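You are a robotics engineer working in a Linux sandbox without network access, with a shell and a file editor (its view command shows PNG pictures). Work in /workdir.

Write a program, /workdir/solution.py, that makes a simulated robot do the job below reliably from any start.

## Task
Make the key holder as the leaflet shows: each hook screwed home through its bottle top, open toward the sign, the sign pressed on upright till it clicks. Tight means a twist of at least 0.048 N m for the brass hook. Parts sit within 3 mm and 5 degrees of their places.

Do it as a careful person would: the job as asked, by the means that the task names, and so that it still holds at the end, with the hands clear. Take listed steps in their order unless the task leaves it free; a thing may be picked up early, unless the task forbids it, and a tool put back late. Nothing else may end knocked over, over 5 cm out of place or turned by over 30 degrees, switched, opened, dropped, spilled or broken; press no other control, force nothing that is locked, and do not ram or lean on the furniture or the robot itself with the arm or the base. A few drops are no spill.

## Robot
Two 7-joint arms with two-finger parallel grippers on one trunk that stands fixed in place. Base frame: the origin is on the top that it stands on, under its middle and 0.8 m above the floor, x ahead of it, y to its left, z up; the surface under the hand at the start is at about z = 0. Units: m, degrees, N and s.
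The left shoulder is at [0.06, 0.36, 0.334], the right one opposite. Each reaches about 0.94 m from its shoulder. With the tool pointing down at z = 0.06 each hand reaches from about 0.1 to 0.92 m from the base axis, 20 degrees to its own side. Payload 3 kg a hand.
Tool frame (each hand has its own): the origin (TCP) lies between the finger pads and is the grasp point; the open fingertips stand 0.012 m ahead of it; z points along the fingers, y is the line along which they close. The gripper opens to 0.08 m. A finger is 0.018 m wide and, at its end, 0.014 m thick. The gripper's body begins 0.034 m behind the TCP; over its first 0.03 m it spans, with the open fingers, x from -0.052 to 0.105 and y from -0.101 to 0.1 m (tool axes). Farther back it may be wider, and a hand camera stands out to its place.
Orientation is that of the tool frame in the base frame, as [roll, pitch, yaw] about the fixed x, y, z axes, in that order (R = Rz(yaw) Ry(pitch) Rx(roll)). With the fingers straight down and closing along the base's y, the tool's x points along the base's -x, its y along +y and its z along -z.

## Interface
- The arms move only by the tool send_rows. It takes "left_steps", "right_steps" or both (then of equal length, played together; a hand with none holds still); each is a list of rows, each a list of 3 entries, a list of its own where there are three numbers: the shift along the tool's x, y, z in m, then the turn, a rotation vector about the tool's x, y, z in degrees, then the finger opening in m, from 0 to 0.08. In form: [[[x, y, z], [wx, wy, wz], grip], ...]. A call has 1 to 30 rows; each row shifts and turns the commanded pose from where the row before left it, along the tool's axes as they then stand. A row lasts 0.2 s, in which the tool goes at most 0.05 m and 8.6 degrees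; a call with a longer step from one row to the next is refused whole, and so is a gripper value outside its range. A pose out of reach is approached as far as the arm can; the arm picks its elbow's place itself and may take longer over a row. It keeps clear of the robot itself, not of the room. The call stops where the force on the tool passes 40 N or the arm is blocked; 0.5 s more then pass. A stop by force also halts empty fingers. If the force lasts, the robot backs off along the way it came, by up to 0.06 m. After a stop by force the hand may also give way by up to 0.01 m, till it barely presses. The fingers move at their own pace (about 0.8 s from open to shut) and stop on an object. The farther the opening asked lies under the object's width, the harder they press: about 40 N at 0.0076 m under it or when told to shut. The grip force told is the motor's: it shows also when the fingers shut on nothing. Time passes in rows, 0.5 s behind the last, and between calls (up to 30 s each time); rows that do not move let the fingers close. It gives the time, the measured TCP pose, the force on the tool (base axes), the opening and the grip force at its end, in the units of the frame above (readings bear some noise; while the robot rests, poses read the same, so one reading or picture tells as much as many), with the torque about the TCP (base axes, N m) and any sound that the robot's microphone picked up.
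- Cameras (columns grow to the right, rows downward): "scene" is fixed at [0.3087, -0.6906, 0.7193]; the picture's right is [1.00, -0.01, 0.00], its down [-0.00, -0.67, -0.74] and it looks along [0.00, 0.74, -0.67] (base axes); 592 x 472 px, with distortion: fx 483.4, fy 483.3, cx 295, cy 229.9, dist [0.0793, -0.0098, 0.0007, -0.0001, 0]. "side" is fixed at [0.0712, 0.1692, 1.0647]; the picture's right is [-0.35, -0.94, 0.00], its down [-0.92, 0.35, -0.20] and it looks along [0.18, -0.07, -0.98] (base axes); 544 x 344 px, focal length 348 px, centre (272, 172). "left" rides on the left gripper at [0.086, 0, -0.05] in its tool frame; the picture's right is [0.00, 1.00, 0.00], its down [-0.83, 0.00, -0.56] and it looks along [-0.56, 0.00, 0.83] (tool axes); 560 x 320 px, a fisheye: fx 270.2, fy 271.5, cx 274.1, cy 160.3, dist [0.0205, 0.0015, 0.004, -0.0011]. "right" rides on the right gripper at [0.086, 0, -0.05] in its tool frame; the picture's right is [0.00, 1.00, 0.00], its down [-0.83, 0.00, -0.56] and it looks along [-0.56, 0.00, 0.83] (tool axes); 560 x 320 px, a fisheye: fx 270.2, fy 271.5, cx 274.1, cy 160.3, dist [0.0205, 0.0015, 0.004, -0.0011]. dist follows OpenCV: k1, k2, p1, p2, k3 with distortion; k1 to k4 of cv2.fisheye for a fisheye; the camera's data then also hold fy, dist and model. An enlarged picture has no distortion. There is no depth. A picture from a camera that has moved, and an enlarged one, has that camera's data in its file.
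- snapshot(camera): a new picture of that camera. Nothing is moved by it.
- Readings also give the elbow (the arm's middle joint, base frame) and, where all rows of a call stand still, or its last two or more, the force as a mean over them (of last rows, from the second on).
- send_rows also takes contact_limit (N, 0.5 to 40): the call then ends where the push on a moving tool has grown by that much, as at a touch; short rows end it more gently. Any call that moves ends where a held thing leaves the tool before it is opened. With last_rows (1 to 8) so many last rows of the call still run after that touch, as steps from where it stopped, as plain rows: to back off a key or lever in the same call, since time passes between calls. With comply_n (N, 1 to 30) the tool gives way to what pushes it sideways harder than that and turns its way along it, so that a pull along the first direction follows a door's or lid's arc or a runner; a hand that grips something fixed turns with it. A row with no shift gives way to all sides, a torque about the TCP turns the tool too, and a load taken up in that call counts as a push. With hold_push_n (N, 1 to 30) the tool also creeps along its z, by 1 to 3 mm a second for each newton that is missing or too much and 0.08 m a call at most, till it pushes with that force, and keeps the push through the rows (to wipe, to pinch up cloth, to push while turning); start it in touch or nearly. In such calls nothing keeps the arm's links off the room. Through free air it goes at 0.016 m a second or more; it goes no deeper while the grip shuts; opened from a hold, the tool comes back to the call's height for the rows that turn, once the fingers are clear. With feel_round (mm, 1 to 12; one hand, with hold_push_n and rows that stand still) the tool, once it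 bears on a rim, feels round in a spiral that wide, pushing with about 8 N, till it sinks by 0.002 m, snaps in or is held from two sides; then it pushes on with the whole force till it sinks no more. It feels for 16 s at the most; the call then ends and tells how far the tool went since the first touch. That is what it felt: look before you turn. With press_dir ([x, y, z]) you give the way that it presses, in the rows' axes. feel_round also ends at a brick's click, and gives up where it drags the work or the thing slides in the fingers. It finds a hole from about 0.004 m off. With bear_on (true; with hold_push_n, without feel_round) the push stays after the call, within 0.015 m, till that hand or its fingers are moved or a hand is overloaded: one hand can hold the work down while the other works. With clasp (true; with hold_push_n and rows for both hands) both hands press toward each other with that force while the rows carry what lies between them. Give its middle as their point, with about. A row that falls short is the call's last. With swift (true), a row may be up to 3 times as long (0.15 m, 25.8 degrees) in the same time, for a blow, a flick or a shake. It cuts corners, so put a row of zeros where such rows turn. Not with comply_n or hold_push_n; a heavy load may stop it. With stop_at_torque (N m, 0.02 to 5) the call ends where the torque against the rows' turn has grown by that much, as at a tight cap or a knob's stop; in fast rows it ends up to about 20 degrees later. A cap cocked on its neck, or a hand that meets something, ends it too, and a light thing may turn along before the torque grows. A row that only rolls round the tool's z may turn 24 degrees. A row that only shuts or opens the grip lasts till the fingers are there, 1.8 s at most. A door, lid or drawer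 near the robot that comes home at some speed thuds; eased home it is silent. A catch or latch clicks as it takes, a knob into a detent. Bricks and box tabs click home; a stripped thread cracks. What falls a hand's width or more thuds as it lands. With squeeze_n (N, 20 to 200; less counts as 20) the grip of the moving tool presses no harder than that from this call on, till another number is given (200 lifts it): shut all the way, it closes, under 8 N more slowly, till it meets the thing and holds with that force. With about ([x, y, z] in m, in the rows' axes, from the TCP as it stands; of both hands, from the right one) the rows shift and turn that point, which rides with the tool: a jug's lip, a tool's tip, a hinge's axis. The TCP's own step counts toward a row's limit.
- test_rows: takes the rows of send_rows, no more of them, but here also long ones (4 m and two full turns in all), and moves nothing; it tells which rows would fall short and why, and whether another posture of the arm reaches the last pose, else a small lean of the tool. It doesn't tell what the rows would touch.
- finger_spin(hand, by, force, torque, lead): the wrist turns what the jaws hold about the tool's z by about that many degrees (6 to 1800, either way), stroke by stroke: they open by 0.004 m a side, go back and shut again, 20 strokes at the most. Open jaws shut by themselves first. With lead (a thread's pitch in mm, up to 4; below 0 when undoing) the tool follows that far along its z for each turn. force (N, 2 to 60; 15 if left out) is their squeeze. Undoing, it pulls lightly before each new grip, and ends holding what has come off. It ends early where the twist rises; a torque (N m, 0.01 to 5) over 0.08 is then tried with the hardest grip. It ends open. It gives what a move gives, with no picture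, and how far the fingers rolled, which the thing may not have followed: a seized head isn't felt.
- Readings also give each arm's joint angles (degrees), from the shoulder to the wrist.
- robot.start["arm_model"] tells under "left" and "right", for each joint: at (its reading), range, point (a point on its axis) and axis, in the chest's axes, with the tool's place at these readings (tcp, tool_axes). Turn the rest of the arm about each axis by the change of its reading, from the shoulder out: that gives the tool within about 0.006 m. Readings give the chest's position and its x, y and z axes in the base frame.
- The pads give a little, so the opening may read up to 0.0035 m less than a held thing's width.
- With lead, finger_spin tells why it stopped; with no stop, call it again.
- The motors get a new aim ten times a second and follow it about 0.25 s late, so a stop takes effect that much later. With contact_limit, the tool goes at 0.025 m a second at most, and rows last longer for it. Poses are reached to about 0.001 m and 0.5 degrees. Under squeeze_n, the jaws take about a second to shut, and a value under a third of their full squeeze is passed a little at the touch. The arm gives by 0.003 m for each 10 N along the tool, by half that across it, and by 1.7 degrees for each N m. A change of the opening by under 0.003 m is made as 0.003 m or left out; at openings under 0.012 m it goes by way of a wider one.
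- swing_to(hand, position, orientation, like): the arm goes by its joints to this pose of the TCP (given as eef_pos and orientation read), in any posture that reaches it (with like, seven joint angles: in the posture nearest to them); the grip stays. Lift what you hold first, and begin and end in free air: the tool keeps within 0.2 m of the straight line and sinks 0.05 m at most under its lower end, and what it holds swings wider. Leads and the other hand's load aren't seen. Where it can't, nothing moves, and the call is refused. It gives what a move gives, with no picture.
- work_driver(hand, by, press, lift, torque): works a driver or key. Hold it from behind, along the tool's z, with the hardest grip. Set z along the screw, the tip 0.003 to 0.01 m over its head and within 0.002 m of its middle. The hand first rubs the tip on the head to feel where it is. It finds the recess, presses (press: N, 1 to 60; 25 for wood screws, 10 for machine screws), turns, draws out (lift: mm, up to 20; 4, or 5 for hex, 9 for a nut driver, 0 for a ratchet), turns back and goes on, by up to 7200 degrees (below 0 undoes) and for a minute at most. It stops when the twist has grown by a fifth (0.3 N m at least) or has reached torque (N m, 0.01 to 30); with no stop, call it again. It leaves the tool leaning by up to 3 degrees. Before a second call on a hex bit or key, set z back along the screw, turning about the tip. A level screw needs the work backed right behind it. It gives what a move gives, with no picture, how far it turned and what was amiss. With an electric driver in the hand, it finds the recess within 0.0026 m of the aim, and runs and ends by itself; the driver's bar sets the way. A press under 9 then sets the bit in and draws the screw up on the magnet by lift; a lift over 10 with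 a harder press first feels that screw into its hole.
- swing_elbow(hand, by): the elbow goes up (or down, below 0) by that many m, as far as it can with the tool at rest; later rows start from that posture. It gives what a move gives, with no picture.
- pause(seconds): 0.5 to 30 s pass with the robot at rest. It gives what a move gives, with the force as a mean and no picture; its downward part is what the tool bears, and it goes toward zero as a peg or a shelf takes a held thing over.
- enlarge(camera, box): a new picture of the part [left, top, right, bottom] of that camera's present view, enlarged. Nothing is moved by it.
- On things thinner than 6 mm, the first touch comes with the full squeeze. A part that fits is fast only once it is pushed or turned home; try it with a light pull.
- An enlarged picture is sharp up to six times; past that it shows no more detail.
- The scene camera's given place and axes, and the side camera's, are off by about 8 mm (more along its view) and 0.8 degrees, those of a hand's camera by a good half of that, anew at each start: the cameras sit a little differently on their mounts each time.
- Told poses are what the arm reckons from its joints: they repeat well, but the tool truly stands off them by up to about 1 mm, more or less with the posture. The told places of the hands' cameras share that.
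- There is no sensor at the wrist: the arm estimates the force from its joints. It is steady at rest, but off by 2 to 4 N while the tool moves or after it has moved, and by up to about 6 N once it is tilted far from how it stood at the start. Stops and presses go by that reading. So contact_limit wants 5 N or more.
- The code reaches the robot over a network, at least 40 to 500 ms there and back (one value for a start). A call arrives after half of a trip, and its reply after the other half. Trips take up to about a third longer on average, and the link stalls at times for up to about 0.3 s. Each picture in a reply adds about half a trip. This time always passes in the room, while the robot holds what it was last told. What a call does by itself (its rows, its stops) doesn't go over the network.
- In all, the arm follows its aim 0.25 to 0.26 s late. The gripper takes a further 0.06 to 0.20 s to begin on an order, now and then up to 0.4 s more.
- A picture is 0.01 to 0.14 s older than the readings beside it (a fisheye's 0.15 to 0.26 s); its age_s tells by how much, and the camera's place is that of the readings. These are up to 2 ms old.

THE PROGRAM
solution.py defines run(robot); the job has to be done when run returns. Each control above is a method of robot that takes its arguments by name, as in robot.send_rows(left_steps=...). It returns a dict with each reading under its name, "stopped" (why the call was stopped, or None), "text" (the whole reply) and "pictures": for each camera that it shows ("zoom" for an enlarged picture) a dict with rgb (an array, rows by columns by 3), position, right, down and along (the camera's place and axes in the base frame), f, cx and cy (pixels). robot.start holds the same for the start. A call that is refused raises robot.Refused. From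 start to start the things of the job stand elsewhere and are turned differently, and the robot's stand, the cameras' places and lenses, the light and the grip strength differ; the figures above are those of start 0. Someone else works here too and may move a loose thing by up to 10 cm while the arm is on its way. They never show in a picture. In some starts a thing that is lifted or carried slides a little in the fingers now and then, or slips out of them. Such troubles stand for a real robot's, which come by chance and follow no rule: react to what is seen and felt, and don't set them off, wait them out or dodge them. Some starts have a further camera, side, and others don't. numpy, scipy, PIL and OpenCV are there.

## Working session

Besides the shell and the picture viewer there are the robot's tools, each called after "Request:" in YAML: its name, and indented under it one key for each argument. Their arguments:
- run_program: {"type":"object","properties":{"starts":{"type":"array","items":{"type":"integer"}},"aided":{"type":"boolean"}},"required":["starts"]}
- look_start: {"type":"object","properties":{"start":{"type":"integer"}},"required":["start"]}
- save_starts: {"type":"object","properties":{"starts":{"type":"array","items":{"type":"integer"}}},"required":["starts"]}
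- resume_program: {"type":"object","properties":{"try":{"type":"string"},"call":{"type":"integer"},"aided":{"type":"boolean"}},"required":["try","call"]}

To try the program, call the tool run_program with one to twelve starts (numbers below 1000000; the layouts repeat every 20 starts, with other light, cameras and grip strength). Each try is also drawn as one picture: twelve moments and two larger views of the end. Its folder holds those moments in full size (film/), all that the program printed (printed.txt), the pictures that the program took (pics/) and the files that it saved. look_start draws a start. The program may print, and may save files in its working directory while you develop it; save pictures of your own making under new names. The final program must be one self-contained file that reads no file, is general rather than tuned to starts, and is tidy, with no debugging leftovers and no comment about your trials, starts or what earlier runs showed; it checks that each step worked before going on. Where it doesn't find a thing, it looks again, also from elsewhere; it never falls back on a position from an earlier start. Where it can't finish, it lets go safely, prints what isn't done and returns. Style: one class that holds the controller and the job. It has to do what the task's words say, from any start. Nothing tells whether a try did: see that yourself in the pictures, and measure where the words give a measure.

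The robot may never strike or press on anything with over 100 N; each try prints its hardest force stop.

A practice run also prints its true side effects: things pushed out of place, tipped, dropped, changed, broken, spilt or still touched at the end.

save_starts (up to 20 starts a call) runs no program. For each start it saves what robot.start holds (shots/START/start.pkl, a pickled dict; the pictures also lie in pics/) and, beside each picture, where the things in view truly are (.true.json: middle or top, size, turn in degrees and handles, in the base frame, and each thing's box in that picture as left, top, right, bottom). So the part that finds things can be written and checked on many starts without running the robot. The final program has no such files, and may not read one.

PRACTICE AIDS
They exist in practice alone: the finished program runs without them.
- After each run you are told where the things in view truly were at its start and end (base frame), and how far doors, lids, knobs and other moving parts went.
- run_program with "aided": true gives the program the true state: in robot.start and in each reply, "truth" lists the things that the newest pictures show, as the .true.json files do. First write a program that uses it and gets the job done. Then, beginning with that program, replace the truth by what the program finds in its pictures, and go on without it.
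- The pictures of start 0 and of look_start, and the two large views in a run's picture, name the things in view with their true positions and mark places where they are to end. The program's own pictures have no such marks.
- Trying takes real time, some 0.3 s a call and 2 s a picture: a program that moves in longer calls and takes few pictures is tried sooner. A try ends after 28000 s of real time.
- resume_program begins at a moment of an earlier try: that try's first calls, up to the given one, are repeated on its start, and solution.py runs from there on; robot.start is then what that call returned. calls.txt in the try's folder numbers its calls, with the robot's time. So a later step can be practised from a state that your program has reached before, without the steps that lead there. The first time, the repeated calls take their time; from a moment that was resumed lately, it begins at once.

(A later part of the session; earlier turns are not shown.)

```bash
cd /workdir; sed -n 520,1000p solution.py
```

```text
        patch = self.sample(image, pixels).astype(np.float32)
        smooth = cv2.GaussianBlur(patch, (0, 0), 1.5)
        around = np.array([np.roll(smooth, np.round(shift[1::-1]).astype(int), (0, 1))
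                           for shift in self.ring(8.5, count=12)])
        brighter = np.maximum(np.linalg.norm(around, axis=3), np.linalg.norm(smooth, axis=2))
        score = np.min(np.linalg.norm(around - smooth, axis=3) / (brighter + 1), 0)
        score *= np.mean([self.likeness(shifted, tint, 1.0) for shifted in around], 0)
        row, column = np.add(np.unravel_index(score[9:-9, 9:-9].argmax(), score[9:-9, 9:-9].shape), 9)
        if score[row, column] < 0.15:
            return None
        near, rim = np.s_[row - 7:row + 8, column - 7:column + 8], np.median(around[:, row, column], 0)
        inward = smooth[row, column] - rim
        weights = np.clip(2 * (patch[near] - rim) @ inward / (inward @ inward + 1e-6) - 0.4, 1e-6, 1)[..., None]
        return (pixels[near] * weights).sum((0, 1)) / weights.sum()

    # ---- Fitting outlines to pictures ----

    @staticmethod
    def closed(corners):
        return np.stack([corners, np.roll(corners, -1, 0)], 1)

    @staticmethod
    def dotted(pieces):
        """Points along the straight pieces of an outline, with its direction at each."""
        lengths = np.linalg.norm(pieces[:, 1] - pieces[:, 0], axis=1)
        counts = np.ceil(lengths / (2 * MM)).astype(int)
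        shares = np.concatenate([(np.arange(count) + 0.5) / count for count in counts])[:, None]
        first, last = np.repeat(pieces, counts, 0).transpose(1, 0, 2)
        return first + (last - first) * shares, (last - first) / np.repeat(lengths, counts)[:, None]

    def silhouette(self, picture, pose, profile, count=48):
        """The outline, in its own frame, of a turned part with a profile of (radius, height)."""
        points = np.vstack([self.ring(radius, height, count) for radius, height in profile])
        pixels = self.project(picture, self.carry(pose, points)).astype(np.float32)
        return self.closed(points[cv2.convexHull(pixels, returnPoints=False)[:, 0]])

    def in_view(self, picture, points):
        """Which points lie inside the picture and clear of the fingers in it."""
        pixels = self.project(picture, points)
        size = picture['rgb'].shape[1::-1]
        covered = np.zeros(size[::-1], np.uint8)
        half = self.width() / 2 - MM
        for side in (1, -1):
            for solid in ((-0.0095, 0.0095, half, half + 0.017, -0.008, FINGERTIP + MM),
                          (-0.011, 0.011, half + 0.002, half + 0.028, -0.034, -0.006)):
                corners = self.project(picture, self.carry(picture['tool'], self.filled(solid, 1) * (1, side, 1)))
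                cv2.fillConvexPoly(covered, cv2.convexHull(corners.astype(np.int32)), 1)
        inside = np.clip(pixels, 3, np.subtract(size, 4))
        return np.all(inside == pixels, -1) & (covered[inside[..., 1].astype(int), inside[..., 0].astype(int)] == 0)

    def edges(self, picture, image, points, tangents, reach):
        """Across the outline at each point, the strongest edge within reach: its pixel, normal and strength."""
        pixels = self.project(picture, points)
        along = self.project(picture, points + 0.1 * MM * tangents) - pixels
        along /= np.linalg.norm(along, axis=1, keepdims=True) + 1e-9
        normals = along[:, ::-1] * (1, -1)
        offsets = np.arange(-np.ceil(2 * reach) - 2, np.ceil(2 * reach) + 3) / 2
        across = pixels[:, None] + offsets[:, None] * normals[:, None]
        profiles = np.mean([self.sample(image, across + slide * along[:, None]) for slide in (-1.5, 0, 1.5)], 0)
        slopes = np.linalg.norm(profiles[:, 2:] - profiles[:, :-2], axis=2)
        best = (slopes * (1 - 0.4 * (offsets[1:-1] / offsets[-1]) ** 2))[:, 1:-1].argmax(1) + 1
        before, peak, after = (slopes[np.arange(len(best)), best + shift] for shift in (-1, 0, 1))
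        between = np.clip((after - before) / (2 * np.maximum(2 * peak - before - after, 1e-6)), -1, 1)
        return pixels + (offsets[best + 1] + between / 2)[:, None] * normals, normals, peak

    def fit(self, picture, guess, outline, slack, reaches, start=None):
        """The pose at which a part's outline lies on the picture's edges, and the share of it that does.

        Slack tells how far the pose may be off the guess: in mm along its axes and in degrees about them.
        """
        image = cv2.GaussianBlur(self.contrast(picture), (0, 0), 0.8)
        step = self.between(guess, guess if start is None else start)
        change, slack = np.r_[step[:3, 3] / MM, self.turn_of(step)], np.array(slack, float)
        scale = self.pixels_per_metre(picture, guess[:3, 3]) * MM
        noise = max(0.12 * scale, 0.35)

        def placed(change):
            return guess @ self.pose(change[:3] * MM, change[3:])

        for reach in reaches:
            points, tangents = self.dotted(outline(placed(change)))
            seen = self.in_view(picture, self.carry(placed(change), points))
            if seen.sum() < 0.3 * len(seen):
                return guess, 0.0
            points, tangents = points[seen], tangents[seen] @ placed(change)[:3, :3].T
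            found, normals, strength = self.edges(picture, image, self.carry(placed(change), points), tangents,
                                                  reach * scale)
            trust = np.clip(strength / np.median(strength), 0, 1) * 20 / len(points)

            def misses(change):
                return np.sum((self.project(picture, self.carry(placed(change), points)) - found) * normals, 1) / noise

            for _ in range(3):
                miss = misses(change)
                slopes = np.array([(misses(change + nudge) - miss) / 0.01 for nudge in 0.01 * np.eye(6)])
                weighted = slopes * trust / (1 + (miss / max(1.5, reach * scale / noise / 3)) ** 2)
                change = change - np.linalg.solve(weighted @ slopes.T + np.diag(slack ** -2),
                                                  weighted @ miss + change / slack ** 2)
        return placed(change), np.mean((np.abs(misses(change)) < 2) & (strength > 0.7))

    def best_of(self, picture, poses, points, tangents, walls):
        """Of many poses, the one that puts most of an outline on edges; a point counts where its wall shows."""
        scale = self.pixels_per_metre(picture, poses[0, :3, 3]) * MM
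        image = cv2.GaussianBlur(self.contrast(picture), (0, 0), 0.45 * scale)
        axes = poses[:, :3, :3].transpose(0, 2, 1)
        places = points @ axes + poses[:, None, :3, 3]
        pixels = self.project(picture, places)
        along = self.project(picture, places + MM * tangents @ axes) - pixels
        along /= np.linalg.norm(along, axis=2, keepdims=True) + 1e-9
        down, right = (self.sample(slope, pixels) * scale for slope in np.gradient(image, axis=(0, 1)))
        strength = np.linalg.norm(right * along[..., 1:] - down * along[..., :1], axis=2)
        shown = np.sum((walls @ axes) * (picture['eye'][:3, 3] - places), 2) > 0
        return poses[np.argmax(np.sum(shown * strength / (strength + 6), 1) / (shown.sum(1) + 4))]

    def top_outline(self, picture, pose, sunk):
        """The outline of a top and its hole; of one that may be sunk in a seat, without its foot."""
        outer = self.silhouette(picture, pose, TOP_PROFILE)
        if sunk:
            outer = outer[outer[..., 2].min(1) > TOP_HEIGHT / 2]
        return np.vstack([outer, self.closed(self.ring(TOP_HOLE, TOP_HEIGHT, 16))])

    def fit_top(self, picture, colour, guess, leeway, tilts, slack, sunk=False):
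        """The pose of a top in an enlarged picture: first by its hole, then by its outline. None if it isn't there."""
        face = self.carry(guess, (0, 0, TOP_HEIGHT))
        hole = self.find_hole(picture, face, TOP_HOLE, leeway, TOPS[colour])
        if hole is None:
            return None
        eye, ray = picture['eye'][:3, 3], self.sight(picture, hole)
        faces = eye + np.outer(np.linalg.norm(face - eye) + np.linspace(-leeway, leeway, 9), ray)
        turns = self.filled((-tilts, tilts, -tilts, tilts, 0, 0), 6)
        turns = np.array([guess @ self.pose(turn=turn) for turn in turns if np.linalg.norm(turn) <= tilts + 4])
        poses = np.repeat(turns, len(faces), 0)
        poses[:, :3, 3] = np.tile(faces, (len(turns), 1)) - TOP_HEIGHT * poses[:, :3, 2]
        circle = self.ring(1.0, count=32)
        rims = np.vstack([self.ring(*TOP_PROFILE[2], 32), self.ring(*TOP_PROFILE[0], 32)])
        start = self.best_of(picture, poses, rims, np.tile(np.cross(UP, circle), (2, 1)),
                             np.vstack([np.tile(UP, (32, 1)), circle * (not sunk)]))
        pose, share = self.fit(picture, guess, lambda pose: self.top_outline(picture, pose, sunk), slack,
                               (1.3, 0.9, 0.6, 0.45), start)
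        return pose if share > 0.6 else None

    def fit_seat(self, picture, colour):
        """The frame of a seat's floor from an enlarged picture, or None if it doesn't show."""
        guess = self.seat(colour)
        hole = self.find_hole(picture, guess[:3, 3], PILOT_RADIUS, 0.005, TEAL)
        if hole is None:
            return None
        guess[:3, 3] = self.at_height(picture, hole, guess[2, 3])
        outline = np.vstack([self.closed(self.ring(PILOT_RADIUS, 0.0, 24)),
                             self.closed(self.ring(SEAT_RADIUS, PLAQUE[5] - SEAT_FLOOR))])
        return self.fit(picture, guess, lambda pose: outline, (1, 1, 0.5, 0.05, 0.05, 0.01), (0.5, 0.35, 0.3))[0]

    def fit_pegs(self, picture):
        """The frame in which the sign lies on the plaque, from the two pegs in a picture. None if one doesn't show."""
        guess, places = self.sign_place(), []
        for side in (1, -1):
            foot = guess @ self.pose((side * PEG_Y, 0, 0))
            view, cells = self.plan_view(picture, self.raised(foot, 0.004), (0.026, 0.026), 0.25 * MM)
            lab = self.contrast({'rgb': view})
            brown = cv2.filter2D(lab[..., 1] - np.median(lab[..., 1]), -1, self.disc(17))[26:-26, 26:-26]
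            if brown.max() < 8:
                return None
            start = foot.copy()
            start[:2, 3] = cells[26:-26, 26:-26].reshape(-1, 3)[brown.argmax(), :2]
            pose, share = self.fit(picture, start, lambda pose: self.silhouette(picture, pose, PEG_PROFILE),
                                   (2, 2, 0.05, 0.05, 0.05, 0.01), (1.2, 0.8, 0.5))
            if share < 0.5:
                return None
            places.append(pose[:3, 3])
        eye, along = picture['eye'][:3, 3], places[0] - places[1]
        stretch = 2 * PEG_Y / np.linalg.norm(along)
        if abs(stretch - 1) > 0.03:
            return None
        return self.pose(eye + (np.mean(places, 0) - eye) * stretch, np.degrees(np.arctan2(along[1], along[0])) * UP)

    @staticmethod
    def disc(radius):
        rows, columns = np.ogrid[-radius:radius + 1, -radius:radius + 1]
        inside = (np.hypot(rows, columns) <= radius).astype(np.float32)
        return inside / inside.sum()

    def drawing(self, outlines, heading, half, step):
        """Filled outlines, turned by a heading, on a square of cells about their origin."""
        canvas = np.zeros((8 * half + 4,) * 2, np.uint8)
        turned = self.pose(turn=heading * UP)[:2, :2]
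        for outline in outlines:
            cv2.fillPoly(canvas, [np.round(outline @ turned.T * 4 / step + 4 * half + 1.5).astype(np.int32)], 255)
        return cv2.resize(canvas, (2 * half + 1,) * 2, interpolation=cv2.INTER_AREA).astype(np.float32) / 255

    def sign_outline(self):
        face = self.filled(SIGN[:4] + (SIGN[5],) * 2, 1)[[0, 1, 3, 2]]
        return np.vstack([self.closed(face)] + [self.closed(np.c_[letter, np.full(len(letter), SIGN[5])])
                                                for letter in LETTERS])

    def find_word(self, picture, guess):
        """The pose, in the plane of a guess and near it, at which the sign's word shows. None if it doesn't."""
        step, best, pose = 0.5 * MM, 0.55, None
        view, cells = self.plan_view(picture, guess @ self.pose((0, 0, SIGN[5])), (0.08, 0.08), step)
        for heading in np.add.outer((0, 180), np.arange(-12, 13, 4)).ravel():
            word = self.drawing(LETTERS, heading, 50, step)[22:-22]
            match = cv2.matchTemplate(-view[..., 1].astype(np.float32), word, cv2.TM_CCOEFF_NORMED)
            row, column = np.unravel_index(match.argmax(), match.shape)
            if match.max() > best:
                best, pose = match.max(), guess @ self.pose(turn=heading * UP)
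                pose[:3, 3] = cells[row + 28, column + 50] - SIGN[5] * guess[:3, 2]
        return pose

    def fit_sign(self, picture, guesses, slack):
        """The pose of the sign: first by its word, near one of the guesses, then by all its edges. Else None."""
        outline, best, pose = self.sign_outline(), 0.6, None
        for guess in guesses:
            start = self.find_word(picture, guess) if best < 0.88 else None
            if start is not None:
                fitted, share = self.fit(picture, start, lambda pose: outline, slack, (1.5, 1.2, 1.0, 0.8, 0.6))
                if share > best:
                    best, pose = share + 0.03, fitted
        return pose

    def hook_outline(self, picture, pose):
        """The edges of a hook, in its own frame, that the wire itself doesn't hide from the camera."""
        eye = self.carry(np.linalg.inv(pose), picture['eye'][:3, 3])
        wire = np.vstack([np.linspace(first, last, int(np.linalg.norm(last - first) / (2 * MM)) + 1, endpoint=False)
                          for first, last in zip(WIRE, WIRE[1:])] + [WIRE[-1:]])
        pieces = self.closed(wire)[:-1]
        aside = np.cross(pieces[:, 1] - pieces[:, 0], pieces[:, 0] - eye)[:, None]
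        aside *= WIRE_RADIUS / (np.linalg.norm(aside, axis=2, keepdims=True) + 1e-12)
        thread = self.silhouette(picture, pose, THREAD_PROFILE, 8)
        pieces = np.vstack([pieces + aside, pieces - aside, self.silhouette(picture, pose, COLLAR_PROFILE, 24),
                            thread[thread[..., 2].min(1) < THREAD_PROFILE[0][1]]])
        rays = pieces.mean(1) - eye
        lengths = np.linalg.norm(rays, axis=1, keepdims=True)
        along = rays / lengths @ (wire - eye).T
        hidden = (along < lengths - 3 * MM) & (np.sum((wire - eye) ** 2, 1) - along ** 2 < (0.8 * WIRE_RADIUS) ** 2)
        return pieces[~hidden.any(1)]

    def fit_hook(self, picture, guess, moves, slack, sunk=False):
        """The pose of a hook: first the likeliest moves from the guess, then each by all its edges. Else None."""
        def outline(pose):
            pieces = self.hook_outline(picture, pose)
            return pieces[pieces[..., 2].min(1) > THREAD_PROFILE[0][1] + MM] if sunk else pieces

        points, tangents = self.dotted(outline(guess))
        toward = self.carry(np.linalg.inv(guess), picture['eye'][:3, 3]) - points
        poses = np.array([guess @ self.pose(move[:3] * MM, move[3:]) for move in moves])
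        starts = [self.best_of(picture, batch, points, tangents, toward) for batch in np.array_split(poses, 15)]
        pose, share = max((self.fit(picture, guess, outline, slack, (1.0, 0.8, 0.6, 0.45), start) for start in starts),
                          key=lambda fitted: fitted[1])
        return pose if share > 0.45 else None

    def brass_lines(self, name, picture, point):
        """From 0 to 1, how much each pixel round a point looks like brass wire that is no other hook's."""
        scale = self.pixels_per_metre(picture, point) * MM
        behind = cv2.medianBlur(picture['rgb'], 2 * int(6 * scale) + 1)
        thin = self.contrast(picture) - self.contrast({'rgb': behind})
        tinted = np.linalg.norm(thin, axis=2) * self.likeness(picture['rgb'], BRASS)
        lines = np.tanh(np.maximum(thin[..., 2] - 2, tinted) / 12)
        for other, pose in self.parts.items():
            if other.endswith('hook') and other != name:
                wire = self.project(picture, self.carry(pose, WIRE)).astype(np.int32)
                cv2.polylines(lines, [wire], False, 0.0, int(7 * scale))
        return lines, scale

    def trace_hook(self, name, pictures, poses, spread):
        """Breeds poses of a hook toward the one whose wire lies on brass in all pictures. Returns it and its score.

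        Spread tells how far the poses may be off, in mm.
        """
        wire = self.dotted(self.closed(np.vstack([WIRE, HOOK_TIP]))[:-1])[0][::2]
        middle, chance = wire.mean(0), np.random.default_rng(0)
        views = [(picture, *self.brass_lines(name, picture, poses[:, :3, 3].mean(0))) for picture in pictures]
        for stride in np.geomspace(spread, 0.25, 22):
            points = wire @ poses[:, :3, :3].transpose(0, 2, 1) + poses[:, None, :3, 3]
            found = [self.sample(cv2.GaussianBlur(lines, (0, 0), (0.9 + 0.35 * stride) * scale),
                                 self.project(picture, points)) for picture, lines, scale in views]
            facing = np.max([np.abs(poses[:, :3, 1] @ picture['eye'][:3, 2]) for picture in pictures], 0)
            scores = np.mean(np.sqrt(np.maximum(found, 0)), (0, 2)) * facing ** (0.03 + 0.05 * stride)
            best = poses[np.argsort(-scores)[:int(12 + 25 * stride)]]
            moves = np.tile(np.eye(4), (3000, 1, 1))
            sizes = stride * chance.uniform(0.2, 1, (3000, 1))
            moves[:, :3, :3] = Rotation.from_rotvec(3 * sizes * chance.normal(size=(3000, 3)), degrees=True).as_matrix()
            moves[:, :3, 3] = middle - moves[:, :3, :3] @ middle + sizes * MM * chance.normal(size=(3000, 3))
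            poses = np.vstack([best, best[chance.integers(len(best), size=3000)] @ moves])
        return poses[0], scores.max()

    def lying_hooks(self, name, picture):
        """Poses of a flat hook, turned every way, for each place round the board at which a picture shows brass."""
        frame = self.plaque @ self.pose((0, 0, 0.025))
        lines, scale = self.brass_lines(name, picture, frame[:3, 3])
        lines = cv2.GaussianBlur(lines, (0, 0), 1.5 * scale)
        view, cells = self.plan_view({**picture, 'rgb': lines}, frame, (0.42, 0.8), 2 * MM)
        view[~self.in_view(picture, cells) | (view < cv2.dilate(view, np.ones((3, 3))))] = 0
        places = cells.reshape(-1, 3)[np.argsort(-view.ravel())[:400]]
        turns = np.array([self.pose(turn=heading * UP) @ self.pose(turn=(side, 0, 0))
                          for heading in range(0, 360, 10) for side in (90, -90)])
        poses = np.tile(turns, (len(places), 1, 1))
        poses[:, :3, 3] = np.repeat(places, len(turns), 0) - poses[:, :3, :3] @ WIRE[-4]
        return poses

    # ---- Finding the work ----

    def seat(self, colour):
        return self.plaque @ self.pose((SEAT_X, (2 - list(TOPS).index(colour)) * SEAT_PITCH, SEAT_FLOOR))

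    def sign_place(self):
        return self.plaque @ self.pose((SIGN_X, 0, PLAQUE[5]), -90 * UP)

    def place_of(self, name):
        return self.seat(name) if name in TOPS else self.sign_place()

    def loose(self):
        return [name for name in (*TOPS, 'sign') if name not in self.done]

    @staticmethod
    def title(name):
        return name + ' top' if name in TOPS else name

    def spot_plaque(self, picture):
        """The frame of the plaque, if a picture shows all of it."""
        step = 2 * MM
        view, cells = self.plan_view(picture, self.pose((0.4, 0, PLAQUE[5])), (0.7, 1.4), step)
        teal = cv2.morphologyEx((self.likeness(view, TEAL) > 0.5).astype(np.uint8), cv2.MORPH_OPEN, np.ones((5, 5)))
        for blob in cv2.findContours(teal, cv2.RETR_EXTERNAL, cv2.CHAIN_APPROX_SIMPLE)[0]:
            (column, row), sides, angle = cv2.minAreaRect(blob)
            if np.allclose(np.sort(sides) * step, (2 * PLAQUE[1], 2 * PLAQUE[3]), atol=0.02):
                heading = (angle + 90 * (sides[0] > sides[1]) + 90) % 180 - 90
                return self.pose(cells[0, 0] * (1, 1, 0) + (column * step, row * step, 0), heading * UP)
        return None

    def overview(self, hand, point):
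        """A picture straight down from high over a point of the table."""
        self.use(hand)
        self.travel(self.viewpoint(hand, np.r_[point, 0.0], 0.42, 180, 34), 0.08)
        return self.photo()

    def survey(self):
        """Finds the plaque, trues up both hand cameras on it and notes where the parts lie."""
        for hand in SIDE:
            self.hand = hand
            self.move(self.raised(self.aim[hand], max(0.0, PARK_HEIGHT - self.aim[hand][2, 3])))
            self.park()
        for point in ((0.33, 0.12), (0.33, -0.05), (0.33, 0.3), (0.45, 0.0)):
            picture = self.overview('left', point)
            self.plaque = self.spot_plaque(picture)
            if self.plaque is not None:
                break
        else:
            raise RuntimeError('the plaque is nowhere in sight')
        self.parts = {colour + ' hook': self.rack_place(colour) for colour in TOPS}
        self.calibrate(picture)
        self.calibrate(self.overview('right', self.carry(self.plaque, (0.03, -0.15, 0))[:2]))
        self.parts.update({colour + ' hook': self.rack_place(colour) for colour in TOPS})
        return True

    def calibrate(self, overview):
        """Finds how the hand's camera truly sits from views of the pilot holes, then reads its overview."""
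        hand, side, pictures = self.hand, SIDE[self.hand], []
        for along, heading, lean in ((-0.03, 180, 30), (-0.07, 180, 0), (-0.03, 180 - 80 * side, 0),
                                     (-0.01, 180 - 160 * side, 0)):
            target = self.carry(self.plaque, (SEAT_X, along * side, SEAT_FLOOR))
            self.travel(self.viewpoint(hand, target, 0.23, self.heading_of(self.plaque) + heading, lean))
            pictures.append(self.photo())
        holes = np.array([self.between(self.plaque, self.seat(colour))[:3, 3] for colour in TOPS])
        plaque, change = self.plaque, np.zeros(10)

        def trued(change):
            error = self.pose(change[:3] * MM, change[3:6])
            return ([{**picture, 'eye': self.told_camera(picture) @ error} for picture in pictures], error,
                    plaque @ self.pose(change[6:9] * MM, change[9] * UP))

        def misses(change):
            views, _, frame = trued(change)
            return np.concatenate([self.project(views[view], self.carry(frame, hole)) - pixel
                                   for view, hole, pixel in seen] + [0.2 * change / (5, 5, 5, 1, 1, 1, 9, 9, 0.7, 3)])

        for leeway in (0.013, 0.004):
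            views, _, frame = trued(change)
            seen = [(view, hole, self.find_hole(views[view], point, PILOT_RADIUS, leeway, TEAL))
                    for view in range(len(views)) for hole, point in zip(holes, self.carry(frame, holes))
                    if self.in_view(views[view], point)]
            seen = [sighting for sighting in seen if sighting[2] is not None]
            change = least_squares(misses, change, loss='soft_l1', f_scale=0.4).x
        if len(seen) < 9 or np.median(np.abs(misses(change))) > 0.5:
            raise RuntimeError("the plaque's seats don't show")
        _, self.mount_error[hand], self.plaque = trued(change)
        self.notice({**overview, 'eye': self.told_camera(overview) @ self.mount_error[hand]}, self.loose())

    def resting(self, name, point, heading=0.0):
        """The pose in which a part whose middle is over a point most likely lies."""
        x, y, _ = self.carry(np.linalg.inv(self.plaque), point)
        over = np.array([x - np.clip(x, *BOARD[:2]), y - np.clip(y, *BOARD[2:4]), 0.0])
        beyond = np.linalg.norm(over)
        if 0 < beyond < 0.013 and name in TOPS:
            middle = self.pose((x, y, 0.012), 30 * np.cross(UP, over / beyond))
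            return self.plaque @ middle @ self.pose((0, 0, -TOP_HEIGHT / 2))
        on_plaque = abs(x) < PLAQUE[1] and abs(y) < PLAQUE[3]
        height = PLAQUE[5] if on_plaque else BOARD[5] if beyond < 0.005 else 0.0
        return self.plaque @ self.pose((x, y, height), (heading - self.heading_of(self.plaque)) * UP)

    def spot_top(self, view, cells, colour, step):
        """How well a plan view shows a round patch of a top's colour that stands out all round, and at which cell."""
        patch = cv2.filter2D(view.astype(np.float32), -1, self.disc(round(0.012 / step)))
        tinted = cv2.filter2D(self.likeness(view, TOPS[colour]), -1, self.disc(round(0.013 / step)))
        inside, smooth = self.contrast({'rgb': patch}), cv2.GaussianBlur(self.contrast({'rgb': view}), (0, 0), 1)
        steps = [np.linalg.norm(np.roll(smooth, np.round(shift[:2]).astype(int), (0, 1)) - inside, axis=2)
                 for shift in self.ring(0.025 / step, count=16)]
        score = tinted * self.likeness(patch, TOPS[colour]) * np.tanh(np.sort(steps, 0)[1:5].mean(0) / 25)
        return score.max(), cells.reshape(-1, 3)[score.argmax()], 0.0

    def spot_sign(self, view, cells, step):
        """How well a plan view shows a white bar with a dark word between its ends, at which cell and heading."""
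        lab, side = self.contrast({'rgb': view}), max(view.shape) + 40
        brightest = np.percentile(lab[..., 0], 99)
        best = (0.0, None, 0.0)
        for heading in range(0, 180, 6):
            turn = cv2.getRotationMatrix2D((view.shape[1] / 2, view.shape[0] / 2), heading, 1)
            turn[:, 2] += (side - np.array(view.shape[1::-1])) / 2
            turned = cv2.warpAffine(lab, turn, (side, side))

            def patch(x, y, length, width):
                mean = cv2.blur(turned, (round(length / step), round(width / step)))
                return np.roll(mean, (-round(y / step), -round(x / step)), (0, 1))

            ends = np.array([patch(x, 0, 0.03, 0.018) for x in (-0.04, 0.04)])
            around = np.array([patch(0, y, 0.1, 0.01) for y in (-0.03, 0.03)]
                              + [patch(x, 0, 0.01, 0.022) for x in (-0.075, 0.075)])
            light, word = ends[..., 0].min(0), patch(0, 0, 0.038, 0.018)[..., 0]
            score = (np.clip(2.5 * light / brightest - 1, 0, 1)
                     * np.clip(2 - np.hypot(ends[..., 1], ends[..., 2]).max(0) / 12, 0, 1)
                     * np.tanh(np.linalg.norm(around - ends.mean(0), axis=3).min(0) / 10)
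                     * np.tanh((light - word) / 8) * np.clip(5 * word / (light + 1) - 1.7, 0, 1))
            if score.max() > best[0]:
                row, column = np.unravel_index(score.argmax(), score.shape)
                shift = np.r_[cv2.invertAffineTransform(turn) @ (column, row, 1) * step, 0]
                best = (score.max(), cells[0, 0] + self.plaque[:3, :3] @ shift, heading + self.heading_of(self.plaque))
        return best

    def notice(self, picture, names):
        """Notes where a wide picture shows some parts. Returns the names of those that it shows."""
        step, height, shown = 2 * MM, 0.018, []
        view, cells = self.plan_view(picture, self.plaque @ self.pose((WATCHED_X, 0, height)), WATCHED, step)
        eye = picture['eye'][:3, 3]
        view[(np.linalg.norm(cells - eye, axis=2) > 2.4 * eye[2]) | ~self.in_view(picture, cells)] = 0
        for name in names:
            score, point, heading = (self.spot_top(view, cells, name, step) if name in TOPS
                                     else self.spot_sign(view, cells, step))
            known = self.parts.get(name)
            # A faint likeness is enough to find a lost part, but doesn't outweigh where one is known to be.
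            if score < (0.42 if known is None else 0.6):
                continue
            face = self.resting(name, point)[2, 3] + (0.008 if name in TOPS else SIGN[5])
            pose = self.resting(name, eye + (point - eye) * (eye[2] - face) / (eye[2] - point[2]), heading)
            doubt = 0.01 + 0.006 * np.linalg.norm((point - eye)[:2]) / eye[2]
            if known is None or (np.linalg.norm((pose - known)[:2, 3]) > doubt and self.in_view(picture, known[:3, 3])):
                self.parts[name] = pose
            if np.linalg.norm((pose - self.parts[name])[:2, 3]) <= doubt:
                shown.append(name)
        return shown

    def overviews(self):
        """Wide pictures from several places, one by one; after a vain look they begin at another one."""
        side = SIDE[self.hand or 'left']
        places = np.array([(0.03, 0.1), (0.03, 0.3), (0.12, 0.0), (0.03, -0.1), (0.03, -0.3), (-0.03, 0.0)])
        for x, y in np.roll(places, -len(self.vain_views), 0):
            hand = 'left' if (y or 1) * side > 0 else 'right'
            yield self.overview(hand, self.carry(self.plaque, (x, y * side, 0))[:2])

    def search(self, name):
        self.parts.pop(name, None)
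        if not any(name in self.notice(picture, self.loose()) for picture in self.overviews()):
            raise RuntimeError(f'the {self.title(name)} is nowhere in sight')

    def near_seat(self, colour, pose):
        return np.linalg.norm((pose - self.seat(colour))[:2, 3]) < 0.012

    def measure(self, name):
        """Looks closely at a part from where the hand is. Tells whether its pose is now known well."""
        before = self.parts[name]
        wide = self.photo()
        self.notice(wide, [other for other in self.loose() if other in TOPS])
        # A sighting farther off stands only if the part doesn't show where it was.
        guess = self.parts[name] if np.linalg.norm((self.parts[name] - before)[:2, 3]) < 0.025 else before
```

```bash
cd /workdir; sed -n 1000,1400p solution.py
```

```text
        guess = self.parts[name] if np.linalg.norm((self.parts[name] - before)[:2, 3]) < 0.025 else before
        if name in TOPS:
            picture = self.photo(self.carry(guess, self.ring(0.03, TOP_HEIGHT / 2, 8)))
            pose = self.fit_top(picture, name, guess, 0.012, 42, (20, 20, 5, 30, 30, 0.01), self.near_seat(name, guess))
        else:
            level = self.pose(guess[:3, 3] * (1, 1, 0), self.heading_of(guess) * UP)
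            guesses = [guess] + [level @ self.pose(height * UP, (*tilt, 0)) for height, *tilt in SIGN_LIES]
            pose = self.fit_sign(wide, guesses, (5, 5, 3, 15, 5, 5))
        if pose is not None:
            self.parts[name] = pose
        return pose is not None

    # ---- Picking up and putting down ----

    def top_holds(self, pose, leans, fine):
        """The ways to hold a top: the tool's pose, the cost, and its lean to the top if it can be seated held so."""
        axis, middle, holds = pose[:3, 2], self.carry(pose, TOP_HEIGHT / 2 * UP), []
        rises = (0, 0.0012, 0.0024) if fine and self.tilt_of(pose) > 8 else (0,)
        for lean, heading in self.combinations(leans, range(0, 360, 5 if fine else 15)):
            ahead, aside = self.pose(turn=heading * UP)[:3, :2].T
            across = -np.degrees(np.arctan2(axis @ aside, axis[2]))
            for roll in {int(np.clip(across, -most, most) / 3) * 3 for most in ((0, 6, 9, 12) if fine else (0, 9))}:
                tool = self.pose(turn=roll * ahead) @ self.downward((0, 0, 0), heading, lean)
                x, y, z = axis @ tool[:3, :3]
                skew, slant = abs(np.degrees(np.arcsin(y))), np.degrees(np.arctan2(x, -z))
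                steep = max(0.0, abs(slant) / 45 - 1)
                height = TOP_GRIP - TOP_HEIGHT / 2 - 0.002 * steep - 0.0045 * np.clip((skew - 5) / 10, 0, 1)
                tool[:3, 3] = middle + height * tool[:3, :3] @ (x, 0, z) / np.hypot(x, z)
                awkward = max(slant, -2 * slant) / 45 + skew / 12
                kind = round(slant / 5) * 5 if skew < 5 and -4 < slant < 34 else None
                holds += [(self.raised(self.backed(tool, 0.008 * steep), rise), awkward + rise / 0.0015, kind)
                          for rise in rises]
        return holds

    def sign_holds(self, pose, leans, fine):
        """The ways to hold the sign: the tool's pose, the cost, and which end it holds if it can be mounted held so."""
        rolls = (0, 8, -8, 16, -16) if self.tilt_of(pose) > 8 else (0,)
        ends = [(SEAT_PITCH / 2, 180), (-SEAT_PITCH / 2, 0), (0, 0), (0, 180)]
        ends += self.combinations((-0.048, -0.02, 0.02, 0.048), (0, 180)).tolist() if fine else []
        return [(pose @ self.downward((along, 0, SIGN_GRIP + rise + abs(lean) * 0.04 * MM), heading, lean)
                 @ self.pose(turn=(roll, 0, 0)), max(lean, -2 * lean) / 45 + abs(roll) / 16 + rise / 0.004,
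                 (heading, rise) if abs(along) == SEAT_PITCH / 2 and lean == roll == 0 else None)
                for along, heading in ends
                for lean, roll, rise in self.combinations(leans, rolls, (0, 0.002, 0.004))]

    def approaches(self, tool, points, obstacles, upright=False):
        """For each hand that can come to a pose: the cost, the hand and the poses of its last stretch."""
        poses = [self.raised(tool, rise) if upright else self.backed(tool, rise) for rise in (0.055, 0.025, 0.0)]
        strains = {hand: max(self.strain(hand, pose) for pose in poses) for hand in SIDE}
        if min(strains.values()) == np.inf:
            return []
        room = min(self.room(pose, points, obstacles) for pose in poses)
        if room < 1.2 * MM:
            return []
        cost = max(0.0, 1 - room / 0.005) * 2 + self.tilt_of(tool) / 60
        return [(cost + strain, hand, poses) for hand, strain in strains.items() if strain < np.inf]

    def settings(self, name, in_hand, place):
        """The ways to bring a part, held so, to a place; a top may lie there turned any way."""
        obstacles, points = self.obstacles(but=name), self.body(GAP)
        tool = self.pose(-place[:3, 3]) @ place @ np.linalg.inv(in_hand)
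        return [way for heading in (range(0, 360, 15) if name in TOPS else (0,))
                for way in self.approaches(self.pose(place[:3, 3], heading * UP) @ tool, points, obstacles, True)]

    def grasps(self, name, pose, leans=LEANS, fine=False):
        """The ways to pick up a part: cost, hand, poses, and whether it can go straight to its place from there."""
        obstacles, points = self.obstacles(but=name), self.body(GAP)
        place, onward, ways = self.raised(self.place_of(name), 0.003 * (name in TOPS)), {None: []}, []
        for tool, awkward, kind in (self.top_holds if name in TOPS else self.sign_holds)(pose, leans, fine):
            blocked = sum(np.linalg.norm((tool - other)[:2, 3]) < 0.012 and abs(tool[:3, 1] @ other[:3, 1]) > 0.95
                          for other in self.blocked_grasps)
            for cost, hand, poses in self.approaches(tool, points, obstacles) if blocked < 3 else []:
                if kind not in onward:
                    onward[kind] = self.settings(name, self.between(tool, pose), place)
                rest = min([way[0] for way in onward[kind] if way[1] == hand] + [2.5])
                ways.append((cost + awkward + 3 * blocked + rest + self.effort(hand, poses[0]),
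                             hand, poses, rest < 2.5))
        return ways

    def effort(self, hand, tool):
        turn = abs(self.wrist(hand, tool)[1] - self.wrist(hand, self.aim[hand])[1])
        return turn / 900 + 0.3 * (not self.close(self.aim[hand], tool, 0.015, 20))

    def faces_camera(self, name):
        pose = self.parts[name]
        toward = (self.aim[self.hand] @ self.mount[self.hand] - pose)[:3, 3]
        return toward @ pose[:3, 2] > 0.5 * np.linalg.norm(toward)

    def come_to(self, name):
        """Brings a hand over a part and looks till it is sure of it. Returns the grasp; None if it is in its place."""
        exact = False
        for detours in range(8):
            if name not in self.parts:
                self.search(name)
            way = self.first_in_reach(self.grasps(name, self.parts[name]))
            if way is None and exact:
                way = self.first_in_reach(self.grasps(name, self.parts[name], FINE_LEANS, fine=True))
            if way is None:
                exact = self.slide_free(name) if exact else self.measure_from_above(name)
            elif exact and self.close(self.aim[self.hand], way[2][0], 0.015, 20):
                return way
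            elif exact and detours > 3:
                self.travel(way[2][0], 0.06)
                return way
            else:
                self.travel(way[2][0], 0.06)
                if self.faces_camera(name):
                    exact = self.measure(name)
                if not exact:
                    exact = self.measure_from_above(name)
            if exact and self.in_place(name):
                return None
        raise RuntimeError(f"the {self.title(name)} doesn't show clearly")

    def pick_up(self, name, above, near, grasp):
        self.opening[self.hand] = GAP
        self.move(above, 0.02)
        self.settle_at(near)
        if self.feel_to(grasp, 0.004, enough=0.0015) > 0.003:
            self.blocked_grasps.append(grasp)
            self.move(above, 0.02)
            raise RuntimeError(f'the fingers met something at the {self.title(name)}')
        self.set_opening(0.0, squeeze_n=25 if name in TOPS else 40)
        if not 0.026 < self.width() < 0.034:
            self.set_opening(GAP)
            self.move(above, 0.02)
            raise RuntimeError(f'the fingers missed the {self.title(name)}')
        self.held = (name, self.between(self.measured(self.hand), self.parts[name]), self.width())
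        self.move(self.raised(near, 0.004), 0.015)

    def slides(self, name, start, obstacles):
        """The cost and the shift of each slide that takes a part, lying flat, to where it can be picked up."""
        solid, ways = np.array(self.shape(name)[0][0][:4]), []
        core = (self.ring(TOP_RADIUS - 0.003, 0.006, 16) if name in TOPS
                else self.filled((*(solid - 0.003 * np.sign(solid)), 0.006, 0.006), 0.01))
        for shift in np.vstack([self.ring(length, count=24) for length in (0.015, 0.03, 0.05, 0.07, 0.1, 0.13)]):
            end = self.pose(shift) @ start
            astray = np.abs(self.between(self.plaque, end)[:2, 3] - (WATCHED_X, 0)) > WATCHED / 2 - 0.03
            if astray.any() or any(abs(self.resting(name, point)[2, 3] - start[2, 3]) > MM
                                   for point in end[:3, 3] + self.ring(0.012, count=4)):
                continue
            room = min(self.room(self.pose(shift * share) @ start, core, obstacles) for share in np.linspace(0.2, 1, 5))
            if room > MM:
                onward = min([way[0] for way in self.grasps(name, end, (0, 30))] + [np.inf])
                ways.append((onward + 20 * np.linalg.norm(shift) + max(0.0, 2 - room / 0.002), shift))
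        return sorted([way for way in ways if way[0] < np.inf], key=lambda way: way[0])

    def presses(self, point, shut, obstacles):
        """The best ways to set the lowest edge of the shut fingers down at or near a point: cost, hand and poses."""
        ways = []
        for aside in np.vstack([np.zeros(3), self.ring(0.005, count=4)]):
            for lean, heading in self.combinations((-30, -15, 0, 15, 30, 38, 46), range(0, 360, 15)):
                tool = self.downward(point + aside, heading, lean) @ self.pose((0.009 * np.sign(lean), 0, -FINGERTIP))
                ways += [(cost + 60 * np.linalg.norm(aside) + abs(lean) / 20, hand, poses)
                         for cost, hand, poses in self.approaches(tool, shut, obstacles, True)]
        return sorted(ways, key=lambda way: way[0])[:150]

    def slide_free(self, name):
        """Slides a part that the fingers can't get round to a place where they can. Tells if it was then measured."""
        lying, obstacles, shut = self.parts[name], self.obstacles(but=name), self.body(0.0)
        floor = min((0.0, BOARD[5], PLAQUE[5]), key=lambda height: abs(height - lying[2, 3]))
        flat = self.pose((*lying[:2, 3], floor), self.heading_of(lying) * UP)
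        slides, ways = self.slides(name, flat, obstacles), []
        for cost, hand, poses in self.presses(self.carry(flat, self.shape(name)[0][0][5] * UP), shut, obstacles):
            for onward, shift in slides:
                slid = [self.pose(shift * share) @ poses[-1] for share in (0.5, 1)]
                slid.append(self.backed(slid[-1], 0.055))
                strain = max(self.strain(hand, pose) for pose in slid)
                if strain < 0.7 and all(self.room(pose, shut, obstacles) > 0.002 for pose in slid):
                    ways.append((cost + onward + 2 * strain, hand, poses + slid, shift))
                    break
        way = self.first_in_reach(ways)
        if way is None:
            raise RuntimeError(f'no hand can get at the {self.title(name)}')
        _, hand, (above, _, touch, *_), shift = way
        self.travel(above, 0.0)
        self.settle_at(self.raised(touch, 0.012))
        self.feel_to(self.raised(touch, -0.004), 0.0015, enough=0.005)
        if self.measured(hand)[2, 3] > touch[2, 3] - 0.003:
            self.move(self.pose(shift) @ self.aim[hand], 0.004, hold_push_n=6, press_dir=(-touch[2, :3]).tolist(),
                      contact_limit=15)
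            self.aim[hand] = self.measured(hand)
            self.parts[name] = self.pose((self.aim[hand] - touch)[:3, 3] * (1, 1, 0)) @ flat
        self.move(self.backed(self.aim[hand], 0.055), 0.02)
        return self.measure_from_above(name)

    def measure_from_above(self, name):
        """Looks closely at a part with the camera well over it, each time from a side not tried lately.

        Tells whether it shows; if it doesn't, and wasn't seen elsewhere, its place is forgotten.
        """
        before = self.parts[name]
        obstacles, points = self.obstacles(), self.body(0.08)
        sides = self.combinations((0, 0.05), range(0, 360, 30), (0, 17, 34, 55))
        views = [(hand, self.viewpoint(hand, before[:3, 3], 0.17 + far, heading, lean), abs(lean - 30) / 40 + 25 * far)
                 for hand in SIDE for far, heading, lean in sides]
        way = self.first_in_reach([(cost + self.strain(hand, tool) + self.effort(hand, tool)
                                    + sum(self.close(tool, other, 0.1, 45) for other in self.vain_views), hand, [tool])
                                   for hand, tool, cost in views if self.room(tool, points, obstacles) > 0.016])
        if way is not None:
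            self.travel(way[2][0], 0.08)
            if self.measure(name):
                return True
            self.vain_views.append(way[2][0])
        if np.linalg.norm((self.parts[name] - before)[:2, 3]) < 0.008:
            del self.parts[name]
        return False

    def in_place(self, name):
        pose, place = self.parts[name], self.place_of(name)
        off = self.between(place, pose)
        if name in TOPS:
            return np.linalg.norm(off[:2, 3]) < 0.006 and abs(off[2, 3]) < 0.003 and self.tilt_of(pose) < 3.5
        return np.linalg.norm(off[:2, 3]) < 0.005 and abs(off[2, 3]) < 0.003 and np.linalg.norm(self.turn_of(off)) < 3

    def let_go(self, pose):
        """Opens the fingers round a part that now rests in a pose, and draws the hand back."""
        name, self.held = self.held[0], None
        self.parts[name] = pose
        self.set_opening(GAP)
        self.move(self.backed(self.aim[self.hand], 0.055), 0.03, rest=2)

    def spare_places(self, name):
        """Free places where a part can be put down to be taken anew."""
        if name in TOPS:
            places = [self.pose((0.028, y, PLAQUE[5])) for y in (-0.15, -0.1, 0.1, 0.15)]
            places += [self.pose((x, y, BOARD[5])) for x in (-0.05, 0.05) for y in (-0.25, 0.25)]
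        else:
            places = [self.pose((x, y, BOARD[5]), heading * UP) for x in (-0.02, 0.06) for y in (-0.275, 0.275)
                      for heading in range(0, 360, 30)]
        points = self.filled(self.shape(name)[0][0], 0.012)
        obstacles = self.obstacles(but=name)
        return [self.plaque @ place for place in places
                if self.room(self.raised(self.plaque @ place, 0.007), points, obstacles) > 0.006]

    def put_down(self):
        """Sets the held part down where a hand can take it well and bring it to its place."""
        name, in_hand, _ = self.held
        now = self.aim[self.hand] @ in_hand
        bottom = self.filled(self.shape(name)[0][0][:4] + (0, 0), 1)
        ways = []
        for place in self.spare_places(name):
            onward = None
            for share in (0, 0.5, 1) if self.tilt_of(now) > 8 else (0,):
                askew = self.pose(turn=share * self.swing(now[:3, 2]) @ now[:3, :3])
                askew = self.raised(askew, -self.carry(askew, bottom * (0.8 if name in TOPS else 1))[:, 2].min())
                level = place if name not in TOPS else self.pose(place[:3, 3])
                for cost, hand, poses in self.settings(name, in_hand, level @ askew):
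                    if hand == self.hand:
                        if onward is None:
                            onward = min([way[0] for way in self.grasps(name, place, (0,))] + [9.0])
                        ways.append((cost + onward + share + np.linalg.norm((place - now)[:3, 3])
                                     + self.effort(hand, poses[0]), hand, poses, place))
        way = self.first_in_reach(ways)
        if way is None:
            raise RuntimeError(f'there is no room to put the {self.title(name)} down')
        _, near, rest = way[2]
        self.travel(near)
        self.feel_to(self.raised(rest, -0.004), 0.003, enough=0.006)
        self.let_go(way[3])

    def bring(self, place, height):
        """Carries the held part to a height over a place. Tells whether the hand can get there."""
        name, in_hand, _ = self.held
        way = self.first_in_reach([(cost + self.effort(hand, poses[0]), hand, poses) for cost, hand, poses
                                   in self.settings(name, in_hand, place) if hand == self.hand])
        if way is not None:
            self.travel(self.raised(way[2][-1], height))
        return way is not None

    # ---- The tops ----

    def seat_top(self, colour):
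        """One go at putting a top into its seat. Tells whether it is seen to sit there."""
        way = self.come_to(colour)
        if way is None:
            return True
        self.pick_up(colour, *way[2])
        if not (way[3] and self.bring(self.raised(self.seat(colour), 0.003), 0.035) and self.lower_top(colour)):
            self.put_down()
            return False
        return self.measure(colour) and self.in_place(colour)

    def lower_top(self, colour):
        """Looks at the held top over its seat and sets it in. Tells whether both showed well enough for that."""
        guess = self.aim[self.hand] @ self.held[1]
        around = self.ring(0.022, 0.006, 8)
        picture = self.photo(np.vstack([self.carry(guess, around), self.carry(self.seat(colour), around)]))
        top = self.fit_top(picture, colour, guess, 0.008, 24, (4, 4, 3, 10, 10, 0.01))
        seat = self.fit_seat(picture, colour)
        if top is None or seat is None:
            return False
        level = self.pose(turn=-self.swing(top[:3, 2])) @ top
        level[:3, 3] = seat[:3, 3]
        goal = level @ self.between(top, picture['tool'])
        self.held = (colour, self.between(picture['tool'], top), self.held[2])
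        if self.strain(self.hand, goal) == np.inf or self.room(
                self.raised(goal, 0.004), self.body(GAP), self.obstacles()) < 0.002:
            return False
        self.settle_at(self.raised(goal, 0.009))
        self.feel_to(self.raised(goal, -0.001), 0.0012, enough=0.0035)
        # Fingertips that open while they lie on the plaque can catch on the seat's rim.
        self.move(self.raised(self.aim[self.hand], 0.002))
        self.let_go(seat)
        return True

    # ---- The sign ----

    def mount_sign(self, name):
        """One go at putting the sign on its pegs and pressing it home. Tells whether it clicked."""
        way = self.come_to(name)
        if way is not None:
            self.pick_up(name, *way[2])
            if not (way[3] and self.lower_sign()):
                self.put_down()
                return False
            if not (self.measure(name) and self.in_place(name)):
                return False
        return self.press_sign()

    def lower_sign(self):
        """Looks at the held sign and the pegs beside it, and sets it on them. Tells whether that could be done."""
        place, self.clicked = self.sign_place(), False
        way = self.first_in_reach([way for way in self.settings('sign', self.held[1], place) if way[1] == self.hand])
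        if way is None:
            return False
        for aside, height in ((0.058, 0.05), (0.07, 0.04), (0.05, 0.035)):
            self.travel(self.pose(self.plaque[:3, :3] @ (-aside, 0, height)) @ way[2][-1])
            picture = self.photo()
            sign = self.fit_sign(picture, [picture['tool'] @ self.held[1]], (5, 2, 3, 2, 10, 2))
            pegs = self.fit_pegs(self.photo(self.carry(place, self.filled((-0.052, 0.052, -0.01, 0.01, 0, 0.008), 1))))
            if sign is not None and pegs is not None:
                break
        else:
            return False
        self.held = ('sign', self.between(picture['tool'], sign), self.held[2])
        goal = pegs @ np.linalg.inv(self.held[1])
        if self.strain(self.hand, goal) == np.inf or self.room(goal, self.body(GAP), self.obstacles()) < 0.002:
            return False
        self.move(self.raised(goal, 0.04), 0.02)
        self.settle_at(self.raised(goal, 0.013))
        self.feel_to(self.raised(goal, -0.001), 0.0012, enough=0.0035)
        self.let_go(pegs)
        return True

    def press_sign(self):
        """Presses on the sign's middle with the shut fingers. Tells whether it clicked or lay home under full force."""
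        face = self.carry(self.sign_place(), (0, 0, SIGN[5] + FINGERTIP))
        obstacles, points = self.obstacles(but='sign'), self.body(0.0)
        way = self.first_in_reach([way for heading in (0, 180) for way in self.approaches(
            self.downward(face, self.heading_of(self.plaque) + heading), points, obstacles)])
        if way is None:
            return False
        above, _, touch = way[2]
        self.travel(above)
        self.set_opening(0.0, squeeze_n=40)
        self.settle_at(self.raised(touch, 0.011))
        self.feel_to(self.raised(touch, -0.003), 0.002, enough=0.006)
        for _ in range(18):
            full_force = self.reading[self.hand + '_wrist_force'][2] > 34
            if self.clicked or full_force:
                break
            self.move(self.raised(self.aim[self.hand], -MM), rest=1, contact_limit=40)
        home = full_force and (self.measured(self.hand) - touch)[2, 3] < MM
        self.move(above, 0.02, rest=1)
        return self.clicked or home

    # ---- The hooks ----

    def rack_place(self, colour):
        """The frame of a hook in the rack: at the top of its loop, with x the way that it is open."""
        return self.plaque @ self.pose((RACK_X, (2 - list(TOPS).index(colour)) * SEAT_PITCH, HOOK_RACKED))

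    def hook_place(self, colour):
        """The frame of a hook that stands in its pilot hole, not yet turned."""
        return self.raised(self.seat(colour), HOOK_SET - SEAT_FLOOR)

    def hook_grip(self, hook, turn):
        """The tool's pose with the fingers either side of the top of a hook's loop."""
        return hook @ self.downward((0, 0, -0.002), turn)

    def turning_hands(self, colour):
        """For each hand that can turn a hook in a top: the cost, the hand and the turn at which its strokes begin."""
        place = self.hook_place(colour)
        ways = []
        for hand in SIDE:
            for turn in (0, 180):
                stroke = [self.hook_grip(place, turn - angle) for angle in range(-PAST_HOME, 200, 23)]
                ways.append((max(self.strain(hand, tool) for tool in stroke), hand, turn))
        return ways

    def measure_hook(self, name, grip):
        """Looks at an upright hook from over a grip, turned aside so that its opening shows. Tells if it is there."""
        guess, fine, coarse = self.parts[name], np.arange(-4.8, 4.9, 0.8), np.arange(-3, 3.1)
        as_guessed = self.combinations(fine, fine, 0, 0, 0, np.add.outer((0, 180), range(-9, 10, 3)).ravel())
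        any_way = self.combinations(coarse, coarse, (-2, 0, 2), 0, 0, range(0, 360, 4))
        for aside, moves in ((40, as_guessed), (65, any_way), (20, any_way)):
            self.travel(self.raised(grip, 0.035) @ self.pose(turn=aside * UP), 0.04)
            picture = self.photo(self.carry(guess, self.filled((-0.03, 0.03, -0.02, 0.02, -0.085, 0.005), 1)))
            pose = self.fit_hook(picture, guess, moves, (3, 3, 0.7, 1, 1, 180), sunk=True)
            if pose is not None:
```

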